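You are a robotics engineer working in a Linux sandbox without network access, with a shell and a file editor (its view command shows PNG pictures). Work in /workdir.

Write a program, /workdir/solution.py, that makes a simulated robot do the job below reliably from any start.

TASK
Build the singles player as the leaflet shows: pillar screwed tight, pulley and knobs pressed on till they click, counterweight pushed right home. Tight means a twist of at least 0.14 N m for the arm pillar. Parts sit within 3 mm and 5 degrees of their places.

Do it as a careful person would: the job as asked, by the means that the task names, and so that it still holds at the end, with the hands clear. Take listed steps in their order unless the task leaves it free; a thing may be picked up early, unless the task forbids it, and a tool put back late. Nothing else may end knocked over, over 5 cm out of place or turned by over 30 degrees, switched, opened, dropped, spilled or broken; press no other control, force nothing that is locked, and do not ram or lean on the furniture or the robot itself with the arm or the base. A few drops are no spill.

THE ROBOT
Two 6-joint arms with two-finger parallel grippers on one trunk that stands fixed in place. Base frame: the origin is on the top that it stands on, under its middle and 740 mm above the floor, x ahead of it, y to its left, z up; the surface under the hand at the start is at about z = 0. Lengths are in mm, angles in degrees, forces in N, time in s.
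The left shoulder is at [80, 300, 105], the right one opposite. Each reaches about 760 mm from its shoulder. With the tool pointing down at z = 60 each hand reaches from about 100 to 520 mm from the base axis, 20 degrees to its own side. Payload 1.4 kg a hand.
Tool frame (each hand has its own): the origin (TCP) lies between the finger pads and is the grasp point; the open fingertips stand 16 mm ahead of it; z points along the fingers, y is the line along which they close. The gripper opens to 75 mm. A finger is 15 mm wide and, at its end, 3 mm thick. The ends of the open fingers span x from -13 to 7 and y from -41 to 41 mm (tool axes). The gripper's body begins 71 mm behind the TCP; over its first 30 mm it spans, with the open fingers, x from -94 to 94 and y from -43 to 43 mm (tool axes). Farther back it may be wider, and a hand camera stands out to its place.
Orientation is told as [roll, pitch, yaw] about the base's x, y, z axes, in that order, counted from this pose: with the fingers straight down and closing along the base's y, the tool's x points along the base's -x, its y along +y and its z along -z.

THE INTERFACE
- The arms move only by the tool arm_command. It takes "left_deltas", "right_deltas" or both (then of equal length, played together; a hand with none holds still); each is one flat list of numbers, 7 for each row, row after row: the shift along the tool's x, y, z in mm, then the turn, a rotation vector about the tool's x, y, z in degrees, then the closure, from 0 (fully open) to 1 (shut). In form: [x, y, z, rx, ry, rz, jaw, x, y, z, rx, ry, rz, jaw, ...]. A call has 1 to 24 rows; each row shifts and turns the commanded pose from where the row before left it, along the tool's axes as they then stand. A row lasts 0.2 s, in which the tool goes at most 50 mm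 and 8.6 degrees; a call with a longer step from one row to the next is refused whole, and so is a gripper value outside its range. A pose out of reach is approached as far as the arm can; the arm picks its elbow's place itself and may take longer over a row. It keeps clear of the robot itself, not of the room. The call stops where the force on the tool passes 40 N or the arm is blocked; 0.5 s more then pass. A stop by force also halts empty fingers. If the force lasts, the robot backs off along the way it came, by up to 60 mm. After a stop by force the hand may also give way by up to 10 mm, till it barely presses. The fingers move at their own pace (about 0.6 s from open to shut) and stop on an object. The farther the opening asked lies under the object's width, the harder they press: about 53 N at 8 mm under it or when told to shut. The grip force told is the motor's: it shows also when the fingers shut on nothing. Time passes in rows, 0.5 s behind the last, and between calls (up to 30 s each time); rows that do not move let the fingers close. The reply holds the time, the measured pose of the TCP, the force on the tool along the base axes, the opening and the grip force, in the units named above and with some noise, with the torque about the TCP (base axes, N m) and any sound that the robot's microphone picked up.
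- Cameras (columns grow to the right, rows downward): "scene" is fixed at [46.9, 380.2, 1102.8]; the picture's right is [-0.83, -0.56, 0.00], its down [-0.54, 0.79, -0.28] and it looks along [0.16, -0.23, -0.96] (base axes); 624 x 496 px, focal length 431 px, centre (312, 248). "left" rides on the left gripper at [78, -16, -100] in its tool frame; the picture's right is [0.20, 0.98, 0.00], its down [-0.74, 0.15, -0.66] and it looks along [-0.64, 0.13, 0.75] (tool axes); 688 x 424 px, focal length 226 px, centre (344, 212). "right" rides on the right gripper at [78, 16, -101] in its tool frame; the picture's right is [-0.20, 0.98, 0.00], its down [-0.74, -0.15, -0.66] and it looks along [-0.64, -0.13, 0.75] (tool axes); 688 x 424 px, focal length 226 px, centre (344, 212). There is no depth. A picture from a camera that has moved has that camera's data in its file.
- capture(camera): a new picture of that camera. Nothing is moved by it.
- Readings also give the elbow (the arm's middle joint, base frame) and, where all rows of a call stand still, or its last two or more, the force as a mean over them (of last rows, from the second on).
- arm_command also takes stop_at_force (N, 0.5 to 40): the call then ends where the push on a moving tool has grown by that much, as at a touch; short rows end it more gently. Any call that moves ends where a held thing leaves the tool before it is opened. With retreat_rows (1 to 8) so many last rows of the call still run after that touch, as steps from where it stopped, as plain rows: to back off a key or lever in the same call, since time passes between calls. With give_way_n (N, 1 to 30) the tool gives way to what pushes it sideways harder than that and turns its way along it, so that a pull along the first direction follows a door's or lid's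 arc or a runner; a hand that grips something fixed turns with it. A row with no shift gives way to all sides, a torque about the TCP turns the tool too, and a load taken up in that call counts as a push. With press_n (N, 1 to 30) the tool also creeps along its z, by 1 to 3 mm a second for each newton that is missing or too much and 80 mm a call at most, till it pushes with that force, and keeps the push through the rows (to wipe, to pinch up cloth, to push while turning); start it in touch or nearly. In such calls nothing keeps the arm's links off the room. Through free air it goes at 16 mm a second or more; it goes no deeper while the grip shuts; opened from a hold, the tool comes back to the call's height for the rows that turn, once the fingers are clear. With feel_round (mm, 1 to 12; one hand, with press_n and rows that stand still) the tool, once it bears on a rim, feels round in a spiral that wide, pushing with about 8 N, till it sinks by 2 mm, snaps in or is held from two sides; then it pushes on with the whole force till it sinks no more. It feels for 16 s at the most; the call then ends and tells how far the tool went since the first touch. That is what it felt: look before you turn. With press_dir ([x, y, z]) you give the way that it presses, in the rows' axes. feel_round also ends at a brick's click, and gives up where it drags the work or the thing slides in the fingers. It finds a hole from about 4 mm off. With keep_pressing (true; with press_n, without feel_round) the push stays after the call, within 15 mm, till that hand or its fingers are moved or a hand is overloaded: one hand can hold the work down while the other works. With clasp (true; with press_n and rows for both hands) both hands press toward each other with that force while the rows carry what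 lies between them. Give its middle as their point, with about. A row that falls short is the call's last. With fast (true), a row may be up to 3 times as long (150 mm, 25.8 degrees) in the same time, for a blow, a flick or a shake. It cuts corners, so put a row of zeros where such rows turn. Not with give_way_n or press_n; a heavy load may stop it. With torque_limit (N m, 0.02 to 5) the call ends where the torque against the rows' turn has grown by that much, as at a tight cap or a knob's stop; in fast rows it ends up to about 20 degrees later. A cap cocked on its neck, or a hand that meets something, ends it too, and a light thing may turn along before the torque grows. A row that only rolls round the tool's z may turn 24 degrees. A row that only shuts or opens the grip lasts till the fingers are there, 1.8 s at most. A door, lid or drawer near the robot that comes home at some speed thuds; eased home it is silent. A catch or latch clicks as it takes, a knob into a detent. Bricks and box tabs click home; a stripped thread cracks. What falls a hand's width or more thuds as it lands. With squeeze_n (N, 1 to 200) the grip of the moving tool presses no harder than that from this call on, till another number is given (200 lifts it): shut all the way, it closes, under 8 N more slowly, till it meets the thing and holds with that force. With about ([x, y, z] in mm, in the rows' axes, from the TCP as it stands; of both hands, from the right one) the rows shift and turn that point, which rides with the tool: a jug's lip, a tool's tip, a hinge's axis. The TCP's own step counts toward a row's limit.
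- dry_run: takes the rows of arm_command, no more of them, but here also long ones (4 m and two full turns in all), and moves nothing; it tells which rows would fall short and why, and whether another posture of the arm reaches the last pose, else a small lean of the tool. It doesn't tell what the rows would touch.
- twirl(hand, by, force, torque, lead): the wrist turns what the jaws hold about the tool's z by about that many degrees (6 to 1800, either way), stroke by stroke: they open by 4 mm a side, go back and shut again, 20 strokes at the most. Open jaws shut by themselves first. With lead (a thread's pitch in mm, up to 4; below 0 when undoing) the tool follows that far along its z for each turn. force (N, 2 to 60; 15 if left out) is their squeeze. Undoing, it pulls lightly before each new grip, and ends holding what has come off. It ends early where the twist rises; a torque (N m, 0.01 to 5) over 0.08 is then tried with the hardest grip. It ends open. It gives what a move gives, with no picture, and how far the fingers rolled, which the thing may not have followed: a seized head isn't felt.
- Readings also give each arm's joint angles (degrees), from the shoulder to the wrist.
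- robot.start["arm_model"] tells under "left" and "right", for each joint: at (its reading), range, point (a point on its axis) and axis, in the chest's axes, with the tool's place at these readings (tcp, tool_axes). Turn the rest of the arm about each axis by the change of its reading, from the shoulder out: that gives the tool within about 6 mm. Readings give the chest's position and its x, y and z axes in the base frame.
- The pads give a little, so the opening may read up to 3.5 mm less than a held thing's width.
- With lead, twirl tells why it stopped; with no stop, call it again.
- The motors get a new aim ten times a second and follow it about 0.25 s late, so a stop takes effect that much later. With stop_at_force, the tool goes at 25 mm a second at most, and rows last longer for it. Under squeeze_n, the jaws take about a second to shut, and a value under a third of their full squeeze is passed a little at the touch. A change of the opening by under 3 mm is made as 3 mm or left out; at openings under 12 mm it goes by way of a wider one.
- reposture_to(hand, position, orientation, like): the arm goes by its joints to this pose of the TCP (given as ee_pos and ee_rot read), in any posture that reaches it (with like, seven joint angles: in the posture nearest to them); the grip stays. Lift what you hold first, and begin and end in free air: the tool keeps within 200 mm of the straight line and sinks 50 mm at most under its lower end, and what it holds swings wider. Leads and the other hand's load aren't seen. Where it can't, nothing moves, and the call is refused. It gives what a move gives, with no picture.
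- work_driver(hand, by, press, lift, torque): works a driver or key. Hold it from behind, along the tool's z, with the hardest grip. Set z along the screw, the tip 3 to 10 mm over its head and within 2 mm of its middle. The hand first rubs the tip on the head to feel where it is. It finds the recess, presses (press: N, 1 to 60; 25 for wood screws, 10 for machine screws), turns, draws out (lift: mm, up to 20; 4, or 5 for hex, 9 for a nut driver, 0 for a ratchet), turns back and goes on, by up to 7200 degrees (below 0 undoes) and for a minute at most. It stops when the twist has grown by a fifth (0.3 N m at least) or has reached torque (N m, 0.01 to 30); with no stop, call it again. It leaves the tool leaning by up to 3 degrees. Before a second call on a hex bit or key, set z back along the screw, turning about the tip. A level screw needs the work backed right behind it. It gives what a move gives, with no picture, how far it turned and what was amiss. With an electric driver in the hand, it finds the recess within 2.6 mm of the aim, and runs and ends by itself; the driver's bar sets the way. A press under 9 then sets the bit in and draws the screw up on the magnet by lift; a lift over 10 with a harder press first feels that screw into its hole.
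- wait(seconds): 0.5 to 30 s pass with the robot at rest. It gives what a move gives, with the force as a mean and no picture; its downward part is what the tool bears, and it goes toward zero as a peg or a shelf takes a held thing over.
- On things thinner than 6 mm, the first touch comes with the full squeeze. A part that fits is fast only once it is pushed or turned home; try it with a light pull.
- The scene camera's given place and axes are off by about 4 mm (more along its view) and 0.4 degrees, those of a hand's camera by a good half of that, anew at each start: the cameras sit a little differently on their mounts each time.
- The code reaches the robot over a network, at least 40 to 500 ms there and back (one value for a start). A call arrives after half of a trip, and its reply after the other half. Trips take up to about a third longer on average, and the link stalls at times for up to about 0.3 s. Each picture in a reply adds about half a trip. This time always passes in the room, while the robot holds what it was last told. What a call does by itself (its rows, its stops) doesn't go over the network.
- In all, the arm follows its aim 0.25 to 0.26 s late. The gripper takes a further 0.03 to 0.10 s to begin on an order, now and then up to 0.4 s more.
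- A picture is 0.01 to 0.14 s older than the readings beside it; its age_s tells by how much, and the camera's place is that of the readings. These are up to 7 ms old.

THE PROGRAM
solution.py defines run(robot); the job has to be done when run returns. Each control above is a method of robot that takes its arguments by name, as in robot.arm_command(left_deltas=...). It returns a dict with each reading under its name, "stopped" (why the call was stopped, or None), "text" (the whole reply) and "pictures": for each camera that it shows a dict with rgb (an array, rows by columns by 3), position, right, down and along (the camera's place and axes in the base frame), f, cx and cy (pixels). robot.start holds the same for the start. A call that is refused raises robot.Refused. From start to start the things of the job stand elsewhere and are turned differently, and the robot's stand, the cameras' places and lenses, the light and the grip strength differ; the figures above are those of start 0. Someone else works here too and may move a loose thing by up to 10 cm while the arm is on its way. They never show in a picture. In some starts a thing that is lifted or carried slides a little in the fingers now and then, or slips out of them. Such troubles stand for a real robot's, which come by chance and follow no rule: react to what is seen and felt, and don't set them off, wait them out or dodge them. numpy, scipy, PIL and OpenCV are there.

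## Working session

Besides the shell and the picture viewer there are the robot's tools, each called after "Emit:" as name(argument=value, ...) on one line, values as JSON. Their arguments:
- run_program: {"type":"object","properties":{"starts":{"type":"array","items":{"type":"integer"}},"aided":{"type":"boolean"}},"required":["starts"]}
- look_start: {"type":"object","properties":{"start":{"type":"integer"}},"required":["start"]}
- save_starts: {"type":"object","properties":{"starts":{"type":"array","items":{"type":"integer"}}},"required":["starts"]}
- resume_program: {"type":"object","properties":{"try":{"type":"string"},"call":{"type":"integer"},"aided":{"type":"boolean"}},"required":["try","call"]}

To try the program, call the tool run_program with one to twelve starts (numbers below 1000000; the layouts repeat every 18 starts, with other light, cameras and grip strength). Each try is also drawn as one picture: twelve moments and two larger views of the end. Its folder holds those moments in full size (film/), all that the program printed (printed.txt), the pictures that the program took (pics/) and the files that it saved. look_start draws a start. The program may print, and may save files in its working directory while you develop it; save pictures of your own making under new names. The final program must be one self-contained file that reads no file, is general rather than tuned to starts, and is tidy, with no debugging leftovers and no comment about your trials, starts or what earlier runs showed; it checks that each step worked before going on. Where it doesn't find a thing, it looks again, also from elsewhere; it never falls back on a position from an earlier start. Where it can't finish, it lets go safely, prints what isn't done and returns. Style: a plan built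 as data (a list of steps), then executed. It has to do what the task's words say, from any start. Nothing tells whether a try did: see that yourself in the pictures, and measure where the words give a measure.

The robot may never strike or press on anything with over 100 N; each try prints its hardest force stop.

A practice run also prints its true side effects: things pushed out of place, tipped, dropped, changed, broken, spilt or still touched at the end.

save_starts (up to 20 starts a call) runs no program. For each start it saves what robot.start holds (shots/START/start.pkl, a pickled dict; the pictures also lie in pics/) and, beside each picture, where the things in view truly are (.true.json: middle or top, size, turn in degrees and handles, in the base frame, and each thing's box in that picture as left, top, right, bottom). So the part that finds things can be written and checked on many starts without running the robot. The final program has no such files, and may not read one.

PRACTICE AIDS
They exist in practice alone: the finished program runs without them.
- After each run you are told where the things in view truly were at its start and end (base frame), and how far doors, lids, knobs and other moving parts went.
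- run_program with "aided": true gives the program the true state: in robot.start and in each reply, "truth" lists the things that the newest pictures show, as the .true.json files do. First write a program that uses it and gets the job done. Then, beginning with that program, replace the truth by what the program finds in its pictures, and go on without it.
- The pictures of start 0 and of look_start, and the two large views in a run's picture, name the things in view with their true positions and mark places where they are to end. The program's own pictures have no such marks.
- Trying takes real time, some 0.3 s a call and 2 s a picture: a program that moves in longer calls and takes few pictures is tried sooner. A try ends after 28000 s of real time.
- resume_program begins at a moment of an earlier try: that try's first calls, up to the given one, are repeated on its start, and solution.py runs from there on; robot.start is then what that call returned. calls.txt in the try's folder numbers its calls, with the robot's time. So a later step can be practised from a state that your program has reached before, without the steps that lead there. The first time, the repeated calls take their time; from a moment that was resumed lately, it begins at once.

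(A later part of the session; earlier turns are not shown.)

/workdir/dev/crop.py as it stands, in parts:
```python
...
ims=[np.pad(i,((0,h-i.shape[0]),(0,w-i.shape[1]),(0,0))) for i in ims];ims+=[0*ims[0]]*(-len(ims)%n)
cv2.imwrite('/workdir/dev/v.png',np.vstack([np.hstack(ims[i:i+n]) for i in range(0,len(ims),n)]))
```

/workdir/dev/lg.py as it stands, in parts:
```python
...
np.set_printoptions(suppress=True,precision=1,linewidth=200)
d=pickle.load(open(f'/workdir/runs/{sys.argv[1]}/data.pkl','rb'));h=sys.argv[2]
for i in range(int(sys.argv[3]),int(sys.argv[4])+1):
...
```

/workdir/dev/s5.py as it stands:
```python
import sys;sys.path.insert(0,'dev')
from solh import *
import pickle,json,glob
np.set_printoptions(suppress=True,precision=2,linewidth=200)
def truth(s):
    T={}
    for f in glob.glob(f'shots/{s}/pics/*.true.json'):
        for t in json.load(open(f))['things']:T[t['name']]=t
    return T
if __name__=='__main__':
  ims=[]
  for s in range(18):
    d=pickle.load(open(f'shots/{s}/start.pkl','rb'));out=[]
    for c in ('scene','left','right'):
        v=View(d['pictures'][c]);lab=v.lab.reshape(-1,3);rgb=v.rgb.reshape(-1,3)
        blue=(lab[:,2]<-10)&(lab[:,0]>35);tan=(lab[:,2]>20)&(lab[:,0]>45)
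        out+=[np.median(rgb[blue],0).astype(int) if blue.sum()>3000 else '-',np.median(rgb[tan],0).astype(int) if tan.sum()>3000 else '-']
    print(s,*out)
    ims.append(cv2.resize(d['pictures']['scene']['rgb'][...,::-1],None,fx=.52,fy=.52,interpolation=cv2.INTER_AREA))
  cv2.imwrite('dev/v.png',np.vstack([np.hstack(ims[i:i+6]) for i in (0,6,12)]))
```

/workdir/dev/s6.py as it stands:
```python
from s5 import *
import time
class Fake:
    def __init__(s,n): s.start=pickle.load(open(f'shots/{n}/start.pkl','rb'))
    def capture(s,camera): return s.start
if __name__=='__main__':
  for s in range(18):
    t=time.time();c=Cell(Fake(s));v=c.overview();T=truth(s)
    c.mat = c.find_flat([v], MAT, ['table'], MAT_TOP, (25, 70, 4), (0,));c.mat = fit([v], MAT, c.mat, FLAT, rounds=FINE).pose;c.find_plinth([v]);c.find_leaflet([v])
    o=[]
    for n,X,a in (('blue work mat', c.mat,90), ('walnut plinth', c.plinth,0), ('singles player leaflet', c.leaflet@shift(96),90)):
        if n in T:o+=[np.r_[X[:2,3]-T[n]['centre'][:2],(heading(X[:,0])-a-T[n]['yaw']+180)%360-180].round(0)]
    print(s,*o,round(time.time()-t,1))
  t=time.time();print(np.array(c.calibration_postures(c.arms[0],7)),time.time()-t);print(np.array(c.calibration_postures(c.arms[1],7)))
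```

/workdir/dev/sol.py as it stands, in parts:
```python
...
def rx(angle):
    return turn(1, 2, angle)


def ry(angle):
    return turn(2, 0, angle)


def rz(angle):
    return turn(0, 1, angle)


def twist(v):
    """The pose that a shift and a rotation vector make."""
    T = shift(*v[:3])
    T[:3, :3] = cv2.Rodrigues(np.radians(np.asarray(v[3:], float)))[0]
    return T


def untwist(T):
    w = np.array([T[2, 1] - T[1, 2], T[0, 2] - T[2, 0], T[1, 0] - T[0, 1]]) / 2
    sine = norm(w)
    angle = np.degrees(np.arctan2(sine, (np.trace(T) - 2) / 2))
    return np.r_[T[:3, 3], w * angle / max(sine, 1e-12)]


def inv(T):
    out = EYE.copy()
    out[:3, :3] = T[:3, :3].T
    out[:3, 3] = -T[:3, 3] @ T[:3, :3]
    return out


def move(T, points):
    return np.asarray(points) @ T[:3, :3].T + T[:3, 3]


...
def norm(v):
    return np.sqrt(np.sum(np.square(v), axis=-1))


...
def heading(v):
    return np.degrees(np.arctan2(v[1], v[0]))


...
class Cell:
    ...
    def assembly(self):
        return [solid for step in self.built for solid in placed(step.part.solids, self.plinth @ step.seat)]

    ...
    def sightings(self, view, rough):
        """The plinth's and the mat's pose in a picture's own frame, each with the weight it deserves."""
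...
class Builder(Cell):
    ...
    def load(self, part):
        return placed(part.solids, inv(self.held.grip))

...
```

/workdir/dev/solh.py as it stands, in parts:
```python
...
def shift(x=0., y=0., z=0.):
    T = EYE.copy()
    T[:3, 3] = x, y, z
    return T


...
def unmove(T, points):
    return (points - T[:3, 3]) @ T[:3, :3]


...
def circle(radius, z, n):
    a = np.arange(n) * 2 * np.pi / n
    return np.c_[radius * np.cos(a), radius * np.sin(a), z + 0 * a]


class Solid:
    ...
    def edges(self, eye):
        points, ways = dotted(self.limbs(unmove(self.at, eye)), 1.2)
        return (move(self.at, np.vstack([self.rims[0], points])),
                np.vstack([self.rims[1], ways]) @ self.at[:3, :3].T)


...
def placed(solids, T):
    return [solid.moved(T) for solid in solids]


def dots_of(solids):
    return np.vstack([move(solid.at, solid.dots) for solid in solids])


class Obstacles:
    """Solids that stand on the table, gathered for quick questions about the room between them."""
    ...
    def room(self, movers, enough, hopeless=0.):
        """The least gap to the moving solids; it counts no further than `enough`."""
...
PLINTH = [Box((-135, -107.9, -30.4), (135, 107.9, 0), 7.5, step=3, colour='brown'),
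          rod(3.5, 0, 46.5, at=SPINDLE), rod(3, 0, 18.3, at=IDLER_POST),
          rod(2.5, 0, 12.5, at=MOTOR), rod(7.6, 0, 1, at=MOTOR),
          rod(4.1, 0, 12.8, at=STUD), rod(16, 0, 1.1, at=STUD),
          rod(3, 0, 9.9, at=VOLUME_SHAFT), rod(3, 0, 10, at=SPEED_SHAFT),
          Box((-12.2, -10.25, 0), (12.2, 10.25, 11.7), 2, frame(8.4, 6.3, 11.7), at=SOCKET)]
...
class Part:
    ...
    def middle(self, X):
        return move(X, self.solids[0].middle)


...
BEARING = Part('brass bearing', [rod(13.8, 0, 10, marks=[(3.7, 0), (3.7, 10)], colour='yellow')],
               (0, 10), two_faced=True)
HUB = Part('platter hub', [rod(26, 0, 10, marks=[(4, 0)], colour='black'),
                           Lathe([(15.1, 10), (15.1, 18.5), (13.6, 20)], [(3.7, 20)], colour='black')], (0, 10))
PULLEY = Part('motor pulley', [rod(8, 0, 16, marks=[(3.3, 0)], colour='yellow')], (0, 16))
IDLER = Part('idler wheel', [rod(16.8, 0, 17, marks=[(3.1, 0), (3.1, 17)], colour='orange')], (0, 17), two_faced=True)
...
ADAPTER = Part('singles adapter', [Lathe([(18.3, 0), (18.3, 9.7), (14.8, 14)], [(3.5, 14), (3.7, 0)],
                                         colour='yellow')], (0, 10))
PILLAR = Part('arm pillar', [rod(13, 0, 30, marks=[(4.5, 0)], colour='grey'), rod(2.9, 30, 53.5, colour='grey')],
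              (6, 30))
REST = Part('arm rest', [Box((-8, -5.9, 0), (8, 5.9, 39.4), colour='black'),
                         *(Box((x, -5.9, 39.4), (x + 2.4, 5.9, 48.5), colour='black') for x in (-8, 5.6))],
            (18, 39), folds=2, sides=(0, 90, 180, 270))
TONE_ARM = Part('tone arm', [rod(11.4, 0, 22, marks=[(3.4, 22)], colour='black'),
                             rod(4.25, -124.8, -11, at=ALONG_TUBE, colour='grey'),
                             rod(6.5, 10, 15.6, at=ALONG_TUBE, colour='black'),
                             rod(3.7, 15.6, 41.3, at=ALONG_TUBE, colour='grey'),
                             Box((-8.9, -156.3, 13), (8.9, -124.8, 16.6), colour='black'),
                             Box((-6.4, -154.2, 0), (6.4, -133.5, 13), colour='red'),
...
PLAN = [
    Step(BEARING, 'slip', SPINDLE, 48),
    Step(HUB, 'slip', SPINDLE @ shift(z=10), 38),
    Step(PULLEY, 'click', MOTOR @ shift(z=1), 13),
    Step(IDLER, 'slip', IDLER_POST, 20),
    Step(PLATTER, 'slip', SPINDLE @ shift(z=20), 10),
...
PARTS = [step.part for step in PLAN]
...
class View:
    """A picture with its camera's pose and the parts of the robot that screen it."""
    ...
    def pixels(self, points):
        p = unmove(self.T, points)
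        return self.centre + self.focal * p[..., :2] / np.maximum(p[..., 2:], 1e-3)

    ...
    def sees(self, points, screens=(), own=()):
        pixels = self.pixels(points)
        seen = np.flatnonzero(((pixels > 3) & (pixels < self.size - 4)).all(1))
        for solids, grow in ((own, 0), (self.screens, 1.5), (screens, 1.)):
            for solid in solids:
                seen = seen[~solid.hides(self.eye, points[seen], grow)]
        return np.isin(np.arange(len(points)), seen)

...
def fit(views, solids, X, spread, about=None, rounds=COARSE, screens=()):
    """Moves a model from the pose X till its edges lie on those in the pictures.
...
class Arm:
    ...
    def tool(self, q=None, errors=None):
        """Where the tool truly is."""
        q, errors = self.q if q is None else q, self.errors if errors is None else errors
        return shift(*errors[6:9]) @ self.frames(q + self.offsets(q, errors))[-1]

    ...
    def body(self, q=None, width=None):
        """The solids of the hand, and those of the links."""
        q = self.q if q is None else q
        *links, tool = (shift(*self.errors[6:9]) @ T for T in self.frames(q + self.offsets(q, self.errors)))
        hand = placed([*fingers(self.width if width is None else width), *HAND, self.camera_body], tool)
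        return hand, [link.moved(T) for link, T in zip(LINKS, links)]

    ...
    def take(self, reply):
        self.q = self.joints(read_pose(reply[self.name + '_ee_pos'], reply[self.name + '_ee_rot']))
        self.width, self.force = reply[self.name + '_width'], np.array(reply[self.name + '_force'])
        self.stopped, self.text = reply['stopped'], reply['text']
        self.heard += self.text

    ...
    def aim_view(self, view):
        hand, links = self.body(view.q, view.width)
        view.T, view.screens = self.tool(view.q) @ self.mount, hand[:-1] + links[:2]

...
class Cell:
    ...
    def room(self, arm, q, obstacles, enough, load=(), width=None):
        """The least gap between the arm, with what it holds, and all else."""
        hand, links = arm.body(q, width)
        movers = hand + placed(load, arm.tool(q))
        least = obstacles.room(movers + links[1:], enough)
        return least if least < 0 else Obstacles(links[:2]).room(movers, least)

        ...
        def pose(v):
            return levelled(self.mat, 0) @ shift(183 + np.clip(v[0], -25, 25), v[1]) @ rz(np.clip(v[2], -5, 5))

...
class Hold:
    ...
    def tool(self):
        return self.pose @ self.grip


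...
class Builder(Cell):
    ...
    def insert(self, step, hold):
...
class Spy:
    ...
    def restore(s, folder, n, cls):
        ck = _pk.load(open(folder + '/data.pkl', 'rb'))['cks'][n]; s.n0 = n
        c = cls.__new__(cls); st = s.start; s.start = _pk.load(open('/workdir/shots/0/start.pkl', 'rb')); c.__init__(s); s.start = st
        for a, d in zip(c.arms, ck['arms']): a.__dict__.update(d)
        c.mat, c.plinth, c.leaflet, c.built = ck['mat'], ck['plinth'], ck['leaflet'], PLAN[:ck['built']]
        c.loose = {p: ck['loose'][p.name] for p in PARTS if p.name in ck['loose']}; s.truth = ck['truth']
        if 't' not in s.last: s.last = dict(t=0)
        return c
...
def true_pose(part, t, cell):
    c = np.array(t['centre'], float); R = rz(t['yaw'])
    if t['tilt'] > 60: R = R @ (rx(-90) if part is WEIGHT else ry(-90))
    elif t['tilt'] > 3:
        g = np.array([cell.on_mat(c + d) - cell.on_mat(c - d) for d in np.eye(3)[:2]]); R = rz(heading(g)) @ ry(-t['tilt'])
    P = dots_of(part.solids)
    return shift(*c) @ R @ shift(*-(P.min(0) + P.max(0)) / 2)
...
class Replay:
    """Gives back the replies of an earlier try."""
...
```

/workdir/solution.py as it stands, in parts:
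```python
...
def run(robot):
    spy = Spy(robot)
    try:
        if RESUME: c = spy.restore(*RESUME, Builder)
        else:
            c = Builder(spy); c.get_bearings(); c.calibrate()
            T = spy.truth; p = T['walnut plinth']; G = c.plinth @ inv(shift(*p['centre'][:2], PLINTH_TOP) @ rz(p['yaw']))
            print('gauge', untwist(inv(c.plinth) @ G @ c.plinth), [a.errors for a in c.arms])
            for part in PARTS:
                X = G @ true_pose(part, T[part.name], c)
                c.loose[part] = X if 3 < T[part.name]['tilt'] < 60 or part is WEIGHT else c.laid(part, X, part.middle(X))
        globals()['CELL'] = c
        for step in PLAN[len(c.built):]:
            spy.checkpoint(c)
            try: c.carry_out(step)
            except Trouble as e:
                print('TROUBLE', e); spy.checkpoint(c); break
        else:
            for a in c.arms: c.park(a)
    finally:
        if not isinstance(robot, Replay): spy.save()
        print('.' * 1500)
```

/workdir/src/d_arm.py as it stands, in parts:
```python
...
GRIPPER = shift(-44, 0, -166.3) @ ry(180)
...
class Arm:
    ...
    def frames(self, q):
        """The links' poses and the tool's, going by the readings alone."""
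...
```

```bash
cd /workdir; sed -i "s/        print('.' \* 1500)//" dev/x3.py; grep -v -E "plinth change|held change|pick X|^\.\.\.\." runs/014_start1/printed.txt | sed -E 's/ yaw -?[0-9.]+//; s/ ft \[.*//; s/ f=\[[^]]*\]//' | cut -c1-190 | sed -n 2,100p
```

```text
== checkpoint 39: built 0
[55 t132] bearing study support=0.82 n=204 change=[-0.7  3.6  1.9] 
[58 t137] bearing grip miss=[-0.2  0.5 -0.6  0.1  0.2  0.2] 
[59 t138] bearing width w=-1.9 
[67 t150] bearing offer miss=[-0.7  0.1  0.3 -0.1 -0.  -0.1]  TRUE rel[ 0.4  0.6 51. ] tilt 1
(50|0|5)(45|0|8)[69 t153] bearing enter short=41.65 miss=[ -6.8  -0.  -41.1  -0.    0.1   0. ]  TRUE rel[ 0.4 -0.4 43. ] tilt 1
[78 t163] bearing offer miss=[ 0.2  0.1  0.1 -0.2 -0.3  0. ]  TRUE rel[ 1.4 -0.4 51. ] tilt 1
(50|0|1)(46|0|6)[80 t166] bearing enter short=43.91 miss=[ -4.2  -0.1 -43.7   0.2  -0.7  -0.1]  TRUE rel[ 0.4  0.6 45. ] tilt 1
   [82] arm_command press_n=8 feel_round=5 : the left tool went since the first touch: [-0.4, -0.6, -3.8]
(40|0|5)(39|3|10)[85 t189] bearing felt short=38.58 miss=[ -3.4  -0.3 -38.5  -0.5  -0.8  -0.2]  TRUE rel[ 0.4  0.6 40. ] tilt 2
(39|0|5)(39|4|12)(38|10|18)(38|16|17)(30|16|18)(21|17|19)(13|17|19)(4|17|20)(-2|17|23)(-3|21|25)(-4|23|27)[96 t207] bearing pressed short=-6.52 miss=[ 4.7  0.3  6.  -0.2  0.8  0. ]  TRUE rel
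[98 t208] bearing SEATED off=[  0.5  -0.5  -0.2  -1.2   0.1 165.1]  TRUE rel[ 0.4 -0.4  0. ] tilt 1
[101 t212] bearing check off=[ 0.5 -0.3  0.   0.3 -0.7 -0. ] support=0.74 n=203  TRUE rel[ 0.4 -0.4  0. ] tilt 1
== checkpoint 101: built 1
[103 t218] hub study support=0.7 n=508 change=[-3.   5.   3.4] 
[105 t222] hub grip miss=[-0.6  0.1  0.2 -0.   0.2  0. ] 
[106 t224] hub width w=-2.7 
[114 t237] hub offer miss=[-0.1  0.   0.3 -0.  -0.1 -0.1]  TRUE rel[ 0.4 -0.4 39. ] tilt 1
(40|0|3)(36|1|2)(26|0|2)(17|0|2)(8|0|4)(0|1|5)[120 t246] hub enter short=0.65 miss=[-0.5 -1.  -0.6  0.  -0.2  0.1]  TRUE rel[0.4 0.6 0. ] tilt 1
[122 t248] hub SEATED off=[ -0.    0.3   0.7   0.1  -0.2 -59.8]  TRUE rel[0.4 0.6 0. ] tilt 1
[125 t252] hub check off=[ 0.3  0.3  0.4  0.2 -0.1 -0. ] support=0.57 n=507  TRUE rel[0.4 0.6 0. ] tilt 1
== checkpoint 125: built 2
[128 t258] pulley study support=0.86 n=135 change=[-2.   7.7 -3. ] 
[135 t267] pulley grip miss=[-1.2 -0.9 -4.  -0.8  0.3  0.3] 
[136 t269] pulley width w=-1.2 
[144 t280] pulley offer miss=[-0.1  0.3 -0.4 -0.1 -0.7 -0. ]  TRUE rel[-1.7  0.6 20. ] tilt 1
(16|0|1)(10|0|11)[146 t283] pulley enter short=6.96 miss=[-0.8  0.  -6.9 -0.  -0.3  0.2]  TRUE rel[-2.7  0.6 12. ] tilt 1
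(7|0|8)(7|3|17)(7|10|21)(6|16|25)(4|20|28)(2|24|30)[152 t293] pulley pressed short=1.74 miss=[ 3.2  0.7 -2.2 -0.1 -0.1 -0.1]  TRUE rel[-2.7  0.6 12. ] tilt 4
[154 t294] pulley SEATED off=[ -0.1   0.    7.6  -2.    0.4 179.6]  TRUE rel[-2.7  0.6 12. ] tilt 4
[157 t298] pulley check off=[ 0.4 -0.5  2.3 -0.1  0.4  0. ] support=0.38 n=135  TRUE rel[-31.7   2.6  -1. ] tilt 180
== checkpoint 157: built 3
[169 t307] wheel study support=0.82 n=223 change=[-2.4 -2.5  3.4] 
[171 t311] wheel grip miss=[-0.5  0.6 -0.8 -0.1  0.1 -0.1] 
[172 t312] wheel width w=-0.7 
[183 t329] wheel offer miss=[-0.1 -0.2  0.3  0.2 -0.2  0.1]  TRUE rel[ 1.   0.5 22.5] tilt 1
(22|0|4)(18|0|10)[185 t332] wheel enter short=16.93 miss=[ -1.8   0.2 -16.8  -0.2  -0.1  -0. ]  TRUE rel[ 1.   0.5 17.5] tilt 1
[192 t340] wheel offer miss=[-0.5 -0.4  0.  -0.1 -0.1 -0. ]  TRUE rel[ 1.  -0.5 22.5] tilt 1
(23|0|4)(19|1|11)[194 t343] wheel enter short=18.52 miss=[ -3.4   0.3 -18.2  -0.1  -0.3  -0.1]  TRUE rel[ 2.  -0.5 19.5] tilt 1
   [196] arm_command press_n=8 feel_round=5 : the left tool went since the first touch: [-2.3, 0.6, -18.3] | stopped in row 3 (left hand): it sank and bears again, or is held from two sides;
(1|0|6)(-0|3|11)[199 t360] wheel felt short=-0.38 miss=[ 1.1 -0.8  0.2  0.1 -0.6 -0. ]  TRUE rel[ 0.  -0.5  0.5] tilt 1
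[201 t361] wheel SEATED off=[ -1.3   0.7   1.3   0.2  -0.8 -89.5]  TRUE rel[ 0.  -0.5  0.5] tilt 1
[204 t365] wheel check off=[-1.8  0.1  1.5  0.1  1.4 -0. ] support=0.87 n=224  TRUE rel[ 0.  -0.5  0.5] tilt 0
== checkpoint 204: built 4
[206 t372] platter study support=0.79 n=996 change=[-4.1  5.4  2.6] 
[209 t377] platter grip miss=[-0.9 -0.6 -0.3 -0.2 -0.4  0.3] 
[210 t379] platter width w=-0.3 
[220 t395] platter offer miss=[ 0.   0.2 -0.   0.   0.1 -0. ]  TRUE rel[ 0.4  0.6 12. ] tilt 0
(13|0|3)(6|0|6)(0|2|6)[223 t399] platter enter short=0.06 miss=[ 1.   1.6 -0.3  0.1 -0.3 -0.1]  TRUE rel[-0.6  0.6  0. ] tilt 0
[225 t401] platter SEATED off=[-0.7  1.2 -0.1 -0.3  0.1 89.9]  TRUE rel[-0.6  0.6  0. ] tilt 0
[228 t405] platter check off=[-0.1  1.1 -0.5  0.1 -0.2  0. ] support=0.77 n=979  TRUE rel[-0.6  0.6  0. ] tilt 0
== checkpoint 228: built 5
[235 t412] adapter study support=0.86 n=320 change=[-2.8 -1.3  5.7] 
[242 t422] adapter grip miss=[ 0.7 -0.2 -0.5  0.7  0.6  0.2] 
[243 t423] adapter width w=-2.2 
[251 t436] adapter offer miss=[ 0.2 -0.3  0.5  0.   0.   0.1]  TRUE rel[ 1.4  1.6 17. ] tilt 1
(20|0|1)(16|1|2)(5|0|6)[254 t440] adapter enter short=2.87 miss=[ 0.9 -1.7 -3.  -0.  -0.5  0.1]  TRUE rel[0.4 0.6 0. ] tilt 2
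(3|0|7)(2|3|9)(2|7|14)(2|10|16)(2|13|20)(1|17|22)(1|20|25)(-2|22|26)(-1|26|30)[263 t453] adapter pressed short=-3.78 miss=[ 4.2 -0.1  3.3 -0.1 -0.  -0.1]  TRUE rel[0.4 0.6 0. ] tilt 1
[265 t455] adapter SEATED off=[-0.3 -0.5  1.8 -1.3 -0.7 90. ]  TRUE rel[0.4 0.6 0. ] tilt 1
[268 t459] adapter check off=[-1.1 -0.5  3.5  0.1 -0.3 -0. ] support=0.82 n=326  TRUE rel[0.4 0.6 0. ] tilt 0
== checkpoint 268: built 6
[375 t512] pillar study support=0.83 n=268 change=[ 0.6  3.  -2.4] 
[379 t518] pillar grip miss=[ 0.2 -1.1  0.2  0.   0.3  0.1] 
[380 t520] pillar width w=-1.3 
(6|0|5)(2|1|10)[389 t534] pillar put miss=[-0.8 -2.  -1.4 -0.   0.  -0.4] 
[392 t537] pillar study support=0.83 n=267 change=[ 0.8 -0.3  1.9] 
[416 t558] pillar study support=0.84 n=202 change=[-5.1 -3.  -0.9] 
[423 t568] pillar grip miss=[ 0.   0.7  0.2 -0.7 -0.5 -0. ] 
[424 t569] pillar width w=-1.2 
(6|0|3)(3|2|8)[434 t586] pillar put miss=[-5.5  2.6  1.5 -0.4 -1.2  0.1] 
[437 t590] pillar study support=0.65 n=276 change=[-0.1  7.   3.6] 
[453 t601] pillar study support=0.74 n=275 change=[-0.4  1.7 -2. ] 
[455 t605] pillar grip miss=[ 0.8 -0.  -0.2  0.1  0.1 -0.3] 
[456 t606] pillar width w=-1.2 
[466 t622] pillar offer miss=[-0.6  0.1  0.2 -0.2  0.   0. ]  TRUE rel[ 0.3  0.2 16.2] tilt 1
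(15|0|1)(10|0|7)(4|2|8)[469 t627] pillar enter short=3.08 miss=[-2.1 -0.4 -3.1 -0.2  0.   0.1]  TRUE rel[ 0.3 -0.8  5.2] tilt 0
   [471] twirl hand=left by=1440 force=20 torque=0.22 lead=1.5 : fingers rolled: 3.0 | strokes: 3 | stopped: the arm has no room for the strokes | STOPPED the arm has no room for the strokes
[471 t652] pillar twirl miss=[-4.7 -2.2  6.2  1.3  0.3 40.5] w=31.7  TRUE rel[ 0.3 -0.8  5.2] tilt 0
   [472] twirl hand=left by=1440 force=20 torque=0.22 lead=1.5 : fingers rolled: 3.0 | strokes: 3 | stopped: the arm has no room for the strokes | STOPPED the arm has no room for the strokes
[472 t684] pillar twirl miss=[-5.5 -2.9  6.   1.6  1.4 41.3] w=31.7  TRUE rel[ 0.3 -0.8  5.2] tilt 0
   [473] twirl hand=left by=1440 force=20 torque=0.22 lead=1.5 : fingers rolled: 3.0 | strokes: 3 | stopped: the arm has no room for the strokes | STOPPED the arm has no room for the strokes
[473 t712] pillar twirl miss=[-5.1 -2.   4.3  2.   2.2 41.5] w=24.8  TRUE rel[ 1.3 -1.8  6.2] tilt 3
[477 t716] pillar check off=[ 0.2 -0.1  4.7 -0.2  0.5  0. ] support=0.79 n=273  TRUE rel[ 0.3 -0.8  5.2] tilt 0
== checkpoint 477: built 7
[479 t723] rest study support=0.72 n=239 change=[ 0.2 -4.9 -2.4] 
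[483 t729] rest grip miss=[ 0.4 -0.1 -0.7  0.5 -0.3 -0. ] 
[484 t731] rest width w=-0.6 
[492 t744] rest offer miss=[-0.1 -0.5 -0.2  0.  -0.1  0.2]  TRUE rel[-3.4 -0.9 17.8] tilt 1
(15|0|3)(11|1|2)(5|3|4)[495 t749] rest enter short=-3.2 miss=[-0.7  0.   4.1 -0.1  0.   0.1]  TRUE rel[-0.4 -0.9 -0.2] tilt 1
[497 t750] rest SEATED off=[ 4.7 -3.3 -1.5 -0.1 -0.3 -0.1]  TRUE rel[-0.4 -0.9 -0.2] tilt 1
[500 t754] rest check off=[-0.8 -0.   9.4  1.5 -0.3  0.4] support=0.59 n=238  TRUE rel[-0.4 -0.9 -0.2] tilt 0
== checkpoint 500: built 8
[502 t759] arm study support=0.58 n=408 change=[-2.3 -6.4  8.8] 
[505 t764] arm grip miss=[-0.7  0.4 -0.9 -0.2 -0.   0.1] 
[506 t765] arm width w=8.09 
TROUBLE the tone arm is not rightly between the fingers
== checkpoint 506: built 8
calls 506 pictures 75 wall 1721 cpu 45 sim 764.7
```

```bash
cd /workdir; python3 - <<'EOF'
import pickle,numpy as np
d=pickle.load(open('runs/014_start2/data.pkl','rb'))
for n,k,r,p in d['log'][-6:]: print(list(k),len(list(k.values())[0])//7,r['text'][:260])
d=pickle.load(open('runs/014_start1/data.pkl','rb'));last={}
for i,(n,k,r,p) in enumerate(d['log']):
    for t in r.get('truth') or []:
        if t['name'] in('tone arm','arm pillar') and i>268:
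            v=(t['centre'],t['yaw'],t['tilt'])
            if v!=last.get(t['name']) and (t['name']=='tone arm' or not last.get(t['name']) or abs(v[2]-last[t['name']][2])>3): print(i+1,n,t['name'],v,r.get('left_ee_pos'),r.get('right_ee_pos'))
            last[t['name']]=v
EOF
grep -E "pulley (press|check|SEAT|study|held|enter)|bearing (press|SEAT)|wheel (SEAT|check|enter)|press_n|click" runs/014_start2/printed.txt | cut -c1-220;  grep -E "pillar (held|pick)|rest held" runs/014_start1/printed.txt | cut -c1-200
```

```text
['right_deltas'] 9 right hand would fall short: row 4, 5, 6, 7, 8, 9 (row 4: the arm would meet the robot's body; short by 143.0 mm and 36.0 degrees; no clear posture reaches the last pose from here; it does with the tool turned by [8.0, -10.0, 8.0] degrees about the base axes)
['right_deltas'] 9 right hand would fall short: row 3, 4, 5, 6, 7, 8, 9 (row 3: the arm would meet the robot's body; short by 20.0 mm and 5.0 degrees; another posture of the arm reaches the last pose)
['right_deltas'] 9 right hand would fall short: row 4, 5, 6, 7, 8, 9 (row 4: the arm would meet the robot's body; short by 142.0 mm and 37.0 degrees; another posture of the arm reaches the last pose)
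['right_deltas'] 9 right hand would fall short: row 3, 4, 5, 6, 7, 8, 9 (row 3: the arm would meet the robot's body; short by 23.0 mm and 5.0 degrees; another posture of the arm reaches the last pose)
['right_deltas'] 9 right hand would fall short: row 3, 4, 5, 6, 7, 8, 9 (row 3: the arm would meet the robot's body; short by 26.0 mm and 7.0 degrees; another posture of the arm reaches the last pose)
['right_deltas'] 9 right hand would fall short: row 3, 4, 5, 6, 7, 8, 9 (row 3: the arm would meet the robot's body; short by 29.0 mm and 7.0 degrees; another posture of the arm reaches the last pose)
270 dry_run tone arm ([358.0, 61.0, 19.0], -90.0, 0) None None
270 dry_run arm pillar ([492.0, 24.0, 21.0], 69.0, 90) None None
418 arm_command tone arm ([358.0, 58.0, 20.0], -90.0, 12) [159.8, -4.3, 32.8] [197.8, -464.2, 239.0]
419 arm_command tone arm ([358.0, 57.0, 20.0], -89.0, 25) [160.3, -6.3, 31.1] [197.8, -464.2, 239.0]
420 arm_command tone arm ([359.0, 58.0, 20.0], -88.0, 30) [160.2, -5.9, 30.5] [197.8, -464.2, 239.1]
421 arm_command tone arm ([359.0, 58.0, 20.0], -88.0, 35) [159.7, -4.8, 29.3] [197.8, -464.2, 239.2]
422 arm_command tone arm ([359.0, 59.0, 20.0], -90.0, 44) [157.1, 1.6, 26.0] [197.8, -464.3, 239.2]
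423 arm_command tone arm ([359.0, 59.0, 20.0], -90.0, 47) [158.8, -0.5, 26.6] [197.8, -464.3, 239.3]
424 arm_command tone arm ([360.0, 59.0, 20.0], -90.0, 46) [159.4, -0.7, 26.7] [197.8, -464.3, 239.4]
425 arm_command tone arm ([360.0, 59.0, 20.0], -90.0, 47) [158.5, 0.8, 65.4] [197.8, -464.2, 239.5]
427 arm_command arm pillar ([157.0, 3.0, 63.0], 81.0, 24) [147.1, 6.4, 65.8] [197.8, -464.2, 239.8]
428 arm_command arm pillar ([160.0, -2.0, 68.0], 75.0, 19) [152.1, 0.9, 71.1] [197.9, -464.2, 239.9]
435 arm_command arm pillar ([164.0, 2.0, 27.0], 77.0, 0) [154.6, -3.5, 31.7] [197.9, -464.3, 240.1]
504 arm_command tone arm ([360.0, 59.0, 20.0], -91.0, 47) [410.1, 57.6, 38.9] [197.5, -464.0, 242.2]
506 arm_command tone arm ([359.0, 58.0, 20.0], -91.0, 47) [410.2, 58.0, 37.6] [197.5, -464.0, 242.2]
   [113] arm_command press_n=8 feel_round=5 : the right tool went since the first touch: [0.7, 0.4, -4.4]
(39|0|7)(39|4|13)(39|10|19)(39|16|20)(33|18|21)(23|18|20)(14|18|20)(11|21|22)(-2|19|23)(-2|23|26)[126 t196] bearing pressed short=-5.87 miss=[ 2.8  0.6  5.5  0.2  0.7 -0.1] f=[ 0.6 -0.9 25.5]  TRUE rel[-0.1 -0.1  1. ] ya
[128 t198] bearing SEATED off=[ -0.1   0.7  -0.2   5.8  -2.3 104.5]  TRUE rel[-0.1 -0.1  1. ] yaw 16.0 tilt 2
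[200 t253] pulley study support=0.77 n=135 change=[-0.   6.5 -3.9] 
[210 t264] pulley held change=[ 0.3 -0.9  0.3] tilt=[-1.5  7.4  0.3] support=0.75 fs=0.87  TRUE [157.0, 125.0, 50.0] yaw -91.0 tilt 0
[212 t268] pulley held change=[ 1.9 -0.8 -1.9] tilt=[-1.   7.4  0.2] support=0.72 fs=0.76  TRUE rel[-2.4 -3.2 21. ] yaw -135.0 tilt 0
[214 t270] pulley held change=[ 1.6 -0.8 -1.3] tilt=[-1.   7.1  0.2] support=0.67 fs=0.74  TRUE rel[-4.4 -1.2 20. ] yaw -135.0 tilt 7
(16|0|5)(11|0|2)(1|0|8)(1|3|9)[223 t281] pulley enter short=0.27 miss=[-2.4 -0.8  0.4  0.  -0.5 -0.1] f=[ 1.2 -0.5  9.2]  TRUE rel[-0.4 -0.2  4. ] yaw -135.0 tilt 8
(-4|21|25)[231 t292] pulley pressed short=-7.73 miss=[ 1.9 -1.1  7.5  0.1 -0.3  0.2] f=[ 0.3  0.2 25.2]  TRUE rel[-0.4 -0.2  1. ] yaw -135.0 tilt 2
[233 t293] pulley held change=[ 2.1 -0.8 -3.3] tilt=[-0.1  3.4  0. ] support=0.68 fs=0.77  TRUE rel[-0.4 -0.2  1. ] yaw -135.0 tilt 2
[233 t293] pulley SEATED off=[ -1.8   3.6  -2.1   5.7   6.3 -45.7]  TRUE rel[-0.4 -0.2  1. ] yaw -135.0 tilt 2
[236 t297] pulley check off=[-0.3  0.8 -0.   1.   0.7 -0. ] support=0.62 n=136  TRUE rel[-0.4 -0.2  1. ] yaw -135.0 tilt 0 ft [48.0, 64.0] plinth [290.0, -190.0, 51.0] -90.0
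(22|0|6)(20|2|12)[256 t324] wheel enter short=19.5 miss=[ -4.   -0.1 -19.1   0.1  -0.4  -0. ] f=[ 2.2  0.4 11.3]  TRUE rel[ 3.   0.2 19.5] yaw 74.0 tilt 1
(22|0|2)(19|1|9)[268 t336] wheel enter short=17.76 miss=[ -2.8  -0.2 -17.5  -0.1   0.1   0. ] f=[2.5 1.9 8.5]  TRUE rel[ 1.   0.2 17.5] yaw 74.0 tilt 1
   [270] arm_command press_n=8 feel_round=5 : the right tool went since the first touch: [-0.7, 0.2, -15.5] | stopped in row 3 (right hand): it sank and bears again, or is held from two sides; the commanded pose is now t
[275 t349] wheel SEATED off=[ -0.4   0.1   0.5   0.3   0.2 164.6]  TRUE rel[0.  0.2 0.5] yaw 74.0 tilt 1
[278 t352] wheel check off=[ 0.2 -1.3  2.1 -0.8  0.2  0. ] support=0.71 n=223  TRUE rel[0.  0.2 0.5] yaw 75.0 tilt 0 ft [46.0, 63.0] plinth [290.0, -190.0, 51.0] -90.0
[375 t512] pillar pick X=[480.3  26.8  18.6  90. ] planned=[479.7  23.7  21.   90. ]  TRUE [492.0, 24.0, 21.0] yaw 69.0 tilt 90
[382 t522] pillar held change=[-1.1 -0.4 -1. ] tilt=[0.1 0.9 0.2] support=0.89 fs=0.9  TRUE [491.0, 22.0, 61.0] yaw 69.0 tilt 90
[385 t528] pillar held change=[-1.3 -0.2 -0.9] tilt=[0.5 1.2 0.8] support=0.86 fs=0.86  TRUE [169.0, 8.0, 56.0] yaw 134.0 tilt 90
[416 t558] pillar pick X=[157.   -4.7  14.   90. ] planned=[162.2  -1.7  14.9  90. ]  TRUE [168.0, 7.0, 13.0] yaw 135.0 tilt 90
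[426 t571] pillar held change=[-2.1  0.4 -0.9] tilt=[-0.1  1.1  0.3] support=0.84 fs=0.85  TRUE [166.0, 10.0, 51.0] yaw 135.0 tilt 90
[429 t579] pillar held change=[-2.5  1.  -0.2] tilt=[-0.2  0.7  0.3] support=0.82 fs=0.83  TRUE [160.0, -2.0, 68.0] yaw 75.0 tilt 19
[453 t601] pillar pick X=[162.1  -0.7  16.5   0. ] planned=[162.5  -2.3  18.6   0. ]  TRUE [164.0, 2.0, 27.0] yaw 77.0 tilt 0
[458 t608] pillar held change=[ 0.6  0.4 -0.3] tilt=[-0.4 -1.7 -0. ] support=0.71 fs=0.75  TRUE [165.0, 1.0, 67.0] yaw 77.0 tilt 0
[462 t616] pillar held change=[ 0.6  0.4 -0.3] tilt=[-0.2  2.6  0. ] support=0.74 fs=0.74  TRUE rel[ 0.3  1.2 27.2] yaw 147.0 tilt 1
[464 t619] pillar held change=[ 0.8  0.3 -0.5] tilt=[0.1 2.9 0. ] support=0.73 fs=0.74  TRUE rel[ 0.3  0.2 21.2] yaw 147.0 tilt 1
[486 t732] rest held change=[-0.4  0.9 -4.2] tilt=[0.8 6.4 0.1] support=0.75 fs=0.72  TRUE [449.0, -84.0, 75.0] yaw -91.0 tilt 0
[488 t739] rest held change=[-0.7  0.7 -3.4] tilt=[-0.8 -2.   0.5] support=0.68 fs=0.69  TRUE rel[-2.4 -2.9 27.8] yaw 9.0 tilt 1
[490 t741] rest held change=[-0.5  1.1 -3.5] tilt=[ 0.2 -1.4  1.6] support=0.65 fs=0.67  TRUE rel[-3.4 -0.9 19.8] yaw 9.0 tilt 1
[497 t750] rest held change=[-1.1 -2.7 -3. ] tilt=[ 4.5 -0.4 -1.8] support=0.32 fs=0.48  TRUE rel[-0.4 -0.9 -0.2] yaw 9.0 tilt 1
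```

```bash
cd /workdir; cat > dev/pv.py <<'EOF'
import sys;sys.path.insert(0,'/workdir/dev')
from solh import *
def views_of(folder):
    """{call: view with the calibrated pose}, truth after each call"""
    f='/workdir/runs/'+folder;R=Replay(f,_pk_load(f)['n0']);d=_pk_load(f)
    class F: start=__import__('pickle').load(open('/workdir/shots/0/start.pkl','rb'));Refused=Exception
    spy=Spy(F);c=spy.restore(f,min(d['cks']),Cell);T=dict(spy.truth);out={}
    for i,(n,k,r,p) in enumerate(d['log']):
        for t in r.get('truth') or []: T[t['name']]=t
        if 't' in r:
            for a in c.arms: a.take(r)
        if n=='capture' and k['camera']!='scene':
            arm=c.arms[k['camera']=='right'];out[i+1+d['n0']]=(arm,arm.q,arm.width,R.files[i],p[k['camera']],dict(T))
    def get(n):
        arm,q,w,file,p,T=out[n];v=View(dict(p,rgb=cv2.imread(file)[...,::-1].copy()));v.arm,v.q,v.width,v.truth=arm,q,w,T;arm.aim_view(v);return v
    return c,get,out,d
def _pk_load(f): return __import__('pickle').load(open(f+'/data.pkl','rb'))
def tile(v,solids,centre,half=45,sc=5,draw=True):
    u=v.pixels(centre[None])[0].round().astype(int);o=u-half
    im=cv2.resize(np.pad(v.rgb[...,::-1],((200,200),(200,200),(0,0)))[o[1]+200:o[1]+200+2*half,o[0]+200:o[0]+200+2*half],None,fx=sc,fy=sc,interpolation=cv2.INTER_CUBIC)
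    if draw:
        P=np.vstack([s.edges(v.eye)[0] for s in solids]);P=P[v.sees(P,(),solids)]
        for x,y in (v.pixels(P)-o+.5)*sc-.5: cv2.circle(im,(int(round(x)),int(round(y))),1,(0,255,0),-1)
    return im
def sheet(ims,n=4):
    h=max(i.shape[0] for i in ims);w=max(i.shape[1] for i in ims)
    ims=[np.pad(i,((0,h-i.shape[0]),(0,w-i.shape[1]),(0,0))) for i in ims];ims+=[0*ims[0]]*(-len(ims)%n)
    cv2.imwrite('/workdir/dev/v.png',np.vstack([np.hstack(ims[i:i+n]) for i in range(0,len(ims),n)]))
def seat_of(v,c,part):
    f=fit([v],PLINTH,c.plinth,(5,5,4,1,1,1.5));return f.pose@PLAN[PARTS.index(part)].seat
EOF
cat > dev/d2.py <<'EOF'
from pv import *
c,get,out,d=views_of('014_start1')
arm=c.arms[0];r=d['log'][417][2];arm.take(r);Tl=arm.tool();print(arm.q,Tl)
X=true_pose(TONE_ARM,out[416][5]['tone arm'],c)
for s in placed(TONE_ARM.solids,X)[4:]: P=unmove(Tl,dots_of([s]));print(P.min(0),P.max(0))
hand,links=arm.body();print([round(Obstacles(placed(TONE_ARM.solids,X)).room([h],99,-50),1) for h in hand+links])
ims=[]
for n,part in ((101,BEARING),(125,HUB),(204,IDLER),(268,ADAPTER),(477,PILLAR),(500,REST)):
    v=get(n);X=seat_of(v,c,part)@shift(z=5*(part is PILLAR));ims.append(tile(v,placed(part.solids,X),part.middle(X)+(0,0,8*(part in(REST,PILLAR))),47,4))
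c,get,out,d=views_of('014_start2')
for n,part in ((236,PULLEY),(233,PULLEY)):
    v=get(n);X=seat_of(v,c,part)@shift(z=1);ims.append(tile(v,placed(part.solids,X),part.middle(X),23,8))
sheet(ims)
EOF
cd dev; python3 d2.py
```

```text
[ 48.58   9.96 128.27  37.03  57.37  96.41] [[ -0.61  -0.71  -0.35 162.35]
 [ -0.61   0.7   -0.37  -3.24]
 [  0.51  -0.02  -0.86  26.83]
 [  0.     0.     0.     1.  ]]
[-128.74  -49.14  -71.5 ] [-96.86 -14.16 -50.87]
[-128.51  -41.13  -64.45] [-101.49  -17.2   -41.33]
[-106.79  -45.65  -58.35] [-95.89 -33.72 -51.16]
[np.float64(41.1), np.float64(25.8), np.float64(10.3), np.float64(38.7), 99, 99, 99, 99, np.float64(89.4)]
```

View /workdir/dev/v.png

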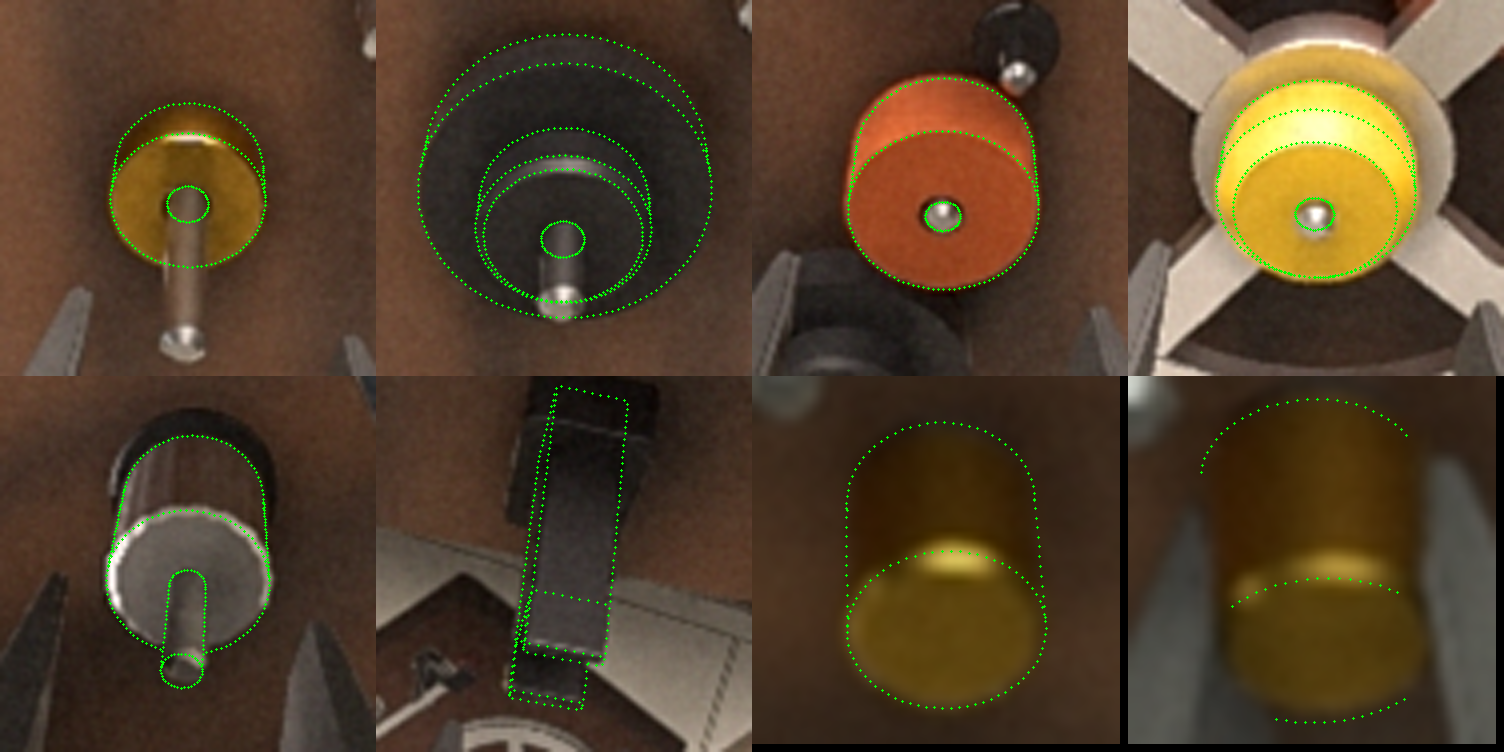

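```bash
cd /workdir; cat > dev/d3.py <<'EOF'
from pv import *
import pickle
for folder in ('014_start1','014_start2'):
    c,get,out,d=views_of(folder);S=[]
    for n in out:
        v=get(n)
        ck=d['cks'][max([k for k in d['cks'] if k<n] or [min(d['cks'])])]
        c.built=PLAN[:ck['built']];v.screens+=c.assembly()+[s for p in PARTS if p.name in ck['loose'] for s in placed(p.solids,ck['loose'][p.name])]
        a=c.sightings(v,True)
        for _,name,seen,w in a: S.append((n,v.arm.name,v.q,name,seen,w))
    pickle.dump((S,[(a.mount,a.home,a.errors) for a in c.arms],c.plinth,c.mat),open(f'/workdir/dev/cal_{folder}.pkl','wb'));print(len(out),len(S))
EOF
cd dev; time python3 d3.py
cat > d4.py <<'EOF'
from s6 import *
c=Cell(Fake(0));A={a.name:a for a in c.arms}
def grav(arm,q):
    """gravity torques on the joints, from a rough mass model"""
    F=arm.frames(q);foot,upper,fore,wrist,tool=F
    side=wrist@shift(z=-74);flange=tool@inv(GRIPPER)
    M=[(1.2,move(upper,(0,0,132)),1),(1.0,move(fore,(122,0,50)),2),(.45,move(wrist,(0,0,-55)),3),(.4,move(flange,(0,0,-25)),4),(.7,move(flange,(0,0,-75)),5),(.15,move(tool,(70,0,-105)),5)]
    J=[(1,upper[:3,3],upper[:3,1]),(2,fore[:3,3],fore[:3,1]),(3,wrist[:3,3],wrist[:3,1]),(4,side[:3,3],arm.side*side[:3,0]),(5,flange[:3,3],arm.side*flange[:3,2])]
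    return np.r_[0,[sum(np.cross(p-o,(0,0,-9.8*m/1000))@ax for m,p,l in M if l>=j) for j,o,ax in J]]
def tool(arm,q,e,model,g):
    if model=='old': return arm.tool(q,e[:12])
    o=e[:6]+np.r_[0,e[9:14]*g[1:]]
    if 'b' in model: o=o+np.r_[0,0,0,e[14:17]*np.tanh(g[3:]/(.08,.08,.04))]
    base=shift(*e[6:9])
    if 't' in model: base=base@shift(60,300*arm.side)@rx(e[17])@ry(e[18])@shift(-60,-300*arm.side)
    T=base@arm.frames(q+o)[-1]
    if 'm' in model: T=T@twist(e[19:25])
    return T
usual=np.r_[1.5,1.5,1.5,4,3,3,20,20,15,.3,.3,2,2,2,1,1,1,1,1,2,2,2,1,1,1]
for folder in ('014_start1','014_start2'):
  S,arms,P,M=pickle.load(open(f'dev/cal_{folder}.pkl','rb'))
  for a,(m,h,e) in zip(c.arms,arms): a.mount,a.home,a.errors=m,h,e
  G=[grav(A[s[1]],s[2]) for s in S];ncal=sorted({s[0] for s in S})[13]
  for model in ('old','g','gb','gt','gm','gbtm'):
   o=[]
   for use in (ncal,9999):
    def res(x,allv=False):
        E={a:x[25*i:25*i+25] for i,a in enumerate(A)};K={'plinth':shift(*x[50:52],46)@rz(x[52]),'mat':shift(*x[53:55],8)@rz(x[55])}
        out=[];pos=[]
        for (n,a,q,name,seen,w),g in zip(S,G):
            if n>use and not allv: continue
            D=inv(tool(A[a],q,E[a],model,g)@A[a].mount)@K[name]@inv(seen);r=w@untwist(D);out.append(r/np.sqrt(1+norm(r)/6))
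            if allv and name=='plinth' and np.linalg.norm(np.linalg.inv(w)[:3])<2.2: pos.append((n,norm(untwist(A[a].mount@D@inv(A[a].mount))[:3]),norm(untwist(D)[3:])))
        if allv: return np.array(pos)
        for a in A: out+=[E[a]/usual,(tool(A[a],A[a].home,E[a],model,grav(A[a],A[a].home))-A[a].frames(A[a].home)[-1])[:3,3]/4]
        return np.concatenate(out)
    x0=np.r_[arms[0][2][:9],np.zeros(16),arms[1][2][:9],np.zeros(16),P[:2,3],heading(P[:,0]),M[:2,3],heading(M[:,0])]
    r=least_squares(res,x0,x_scale='jac',ftol=1e-3);p=res(r.x,True);p=p[p[:,0]>ncal]
    o.append(f'cost {r.cost:.0f} tcp med {np.median(p[:,1]):.1f} p90 {np.percentile(p[:,1],90):.1f} max {p[:,1].max():.1f} rot {np.median(p[:,2]):.2f} {p[:,2].max():.2f}')
   k=0 if folder[-1]=='1' else 25
   print(folder,model,*o,sep=' | ');
   if model in('g','gbtm'): print('    ',r.x[k:k+25])
EOF
cd ..; time python3 dev/d4.py
```

```text
74 116
48 87
014_start1 | old | cost 168 tcp med 1.4 p90 2.1 max 2.4 rot 0.40 0.75 | cost 566 tcp med 1.0 p90 1.6 max 1.9 rot 0.24 0.79
014_start1 | g | cost 160 tcp med 1.4 p90 2.2 max 2.7 rot 0.40 0.73 | cost 550 tcp med 0.9 p90 1.6 max 1.9 rot 0.24 0.80
     [ 0.51 -1.1   1.13  0.46  2.25 -1.27  5.43 -4.11  1.72  0.08 -0.01  0.38  0.29  0.09  0.    0.   -0.   -0.   -0.   -0.   -0.    0.   -0.   -0.    0.  ]
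014_start1 | gb | cost 148 tcp med 1.8 p90 2.7 max 3.1 rot 0.58 0.95 | cost 547 tcp med 0.9 p90 1.6 max 1.8 rot 0.24 0.80
014_start1 | gt | cost 123 tcp med 1.2 p90 1.8 max 2.5 rot 0.24 0.43 | cost 343 tcp med 0.8 p90 1.4 max 1.7 rot 0.21 0.46
014_start1 | gm | cost 145 tcp med 1.9 p90 2.3 max 3.2 rot 0.34 0.73 | cost 511 tcp med 0.8 p90 1.6 max 2.0 rot 0.22 0.68
014_start1 | gbtm | cost 111 tcp med 1.3 p90 2.2 max 2.6 rot 0.24 0.41 | cost 324 tcp med 0.7 p90 1.4 max 1.6 rot 0.19 0.49
     [ 0.61  0.16 -0.18  0.92  2.46 -1.1   6.85 -4.91 -1.43  0.05  0.13  0.14  0.59 -0.72  0.13  0.01  0.2  -0.23 -1.11  0.28 -0.19 -0.37  0.15 -0.07  0.16]
014_start2 | old | cost 153 tcp med 0.8 p90 5.4 max 7.0 rot 0.69 1.46 | cost 555 tcp med 1.0 p90 4.7 max 6.1 rot 0.37 1.40
014_start2 | g | cost 146 tcp med 0.9 p90 5.4 max 6.8 rot 0.65 1.54 | cost 539 tcp med 1.0 p90 4.6 max 5.8 rot 0.34 1.45
     [ 0.38 -0.95  0.99 -0.87  1.15  1.07 -0.68 -0.79  1.09  0.11 -0.1   0.48  0.23 -2.6   0.   -0.   -0.    0.   -0.   -0.    0.   -0.    0.   -0.   -0.  ]
014_start2 | gb | cost 140 tcp med 0.9 p90 5.3 max 6.5 rot 0.64 1.49 | cost 526 tcp med 1.1 p90 4.7 max 5.5 rot 0.34 1.41
014_start2 | gt | cost 103 tcp med 1.1 p90 2.5 max 3.1 rot 0.26 0.84 | cost 366 tcp med 0.8 p90 1.2 max 2.0 rot 0.20 0.64
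014_start2 | gm | cost 126 tcp med 1.2 p90 5.6 max 7.2 rot 0.59 1.36 | cost 491 tcp med 0.9 p90 4.9 max 6.1 rot 0.28 1.25
014_start2 | gbtm | cost 94 tcp med 0.7 p90 2.6 max 3.5 rot 0.26 0.73 | cost 345 tcp med 0.7 p90 1.4 max 2.4 rot 0.16 0.65
     [ 0.28  0.26 -0.39 -0.64  0.57  0.9   0.68 -0.36  0.47  0.06  0.09  0.32  0.49  1.14  0.05  0.09 -0.08  0.06 -1.08  0.66  0.46  0.86  0.12 -0.08  0.01]
real	0m51.333s
user	0m48.383s
sys	0m2.454s

real	0m50.383s
user	0m57.008s
sys	0m0.220s
```

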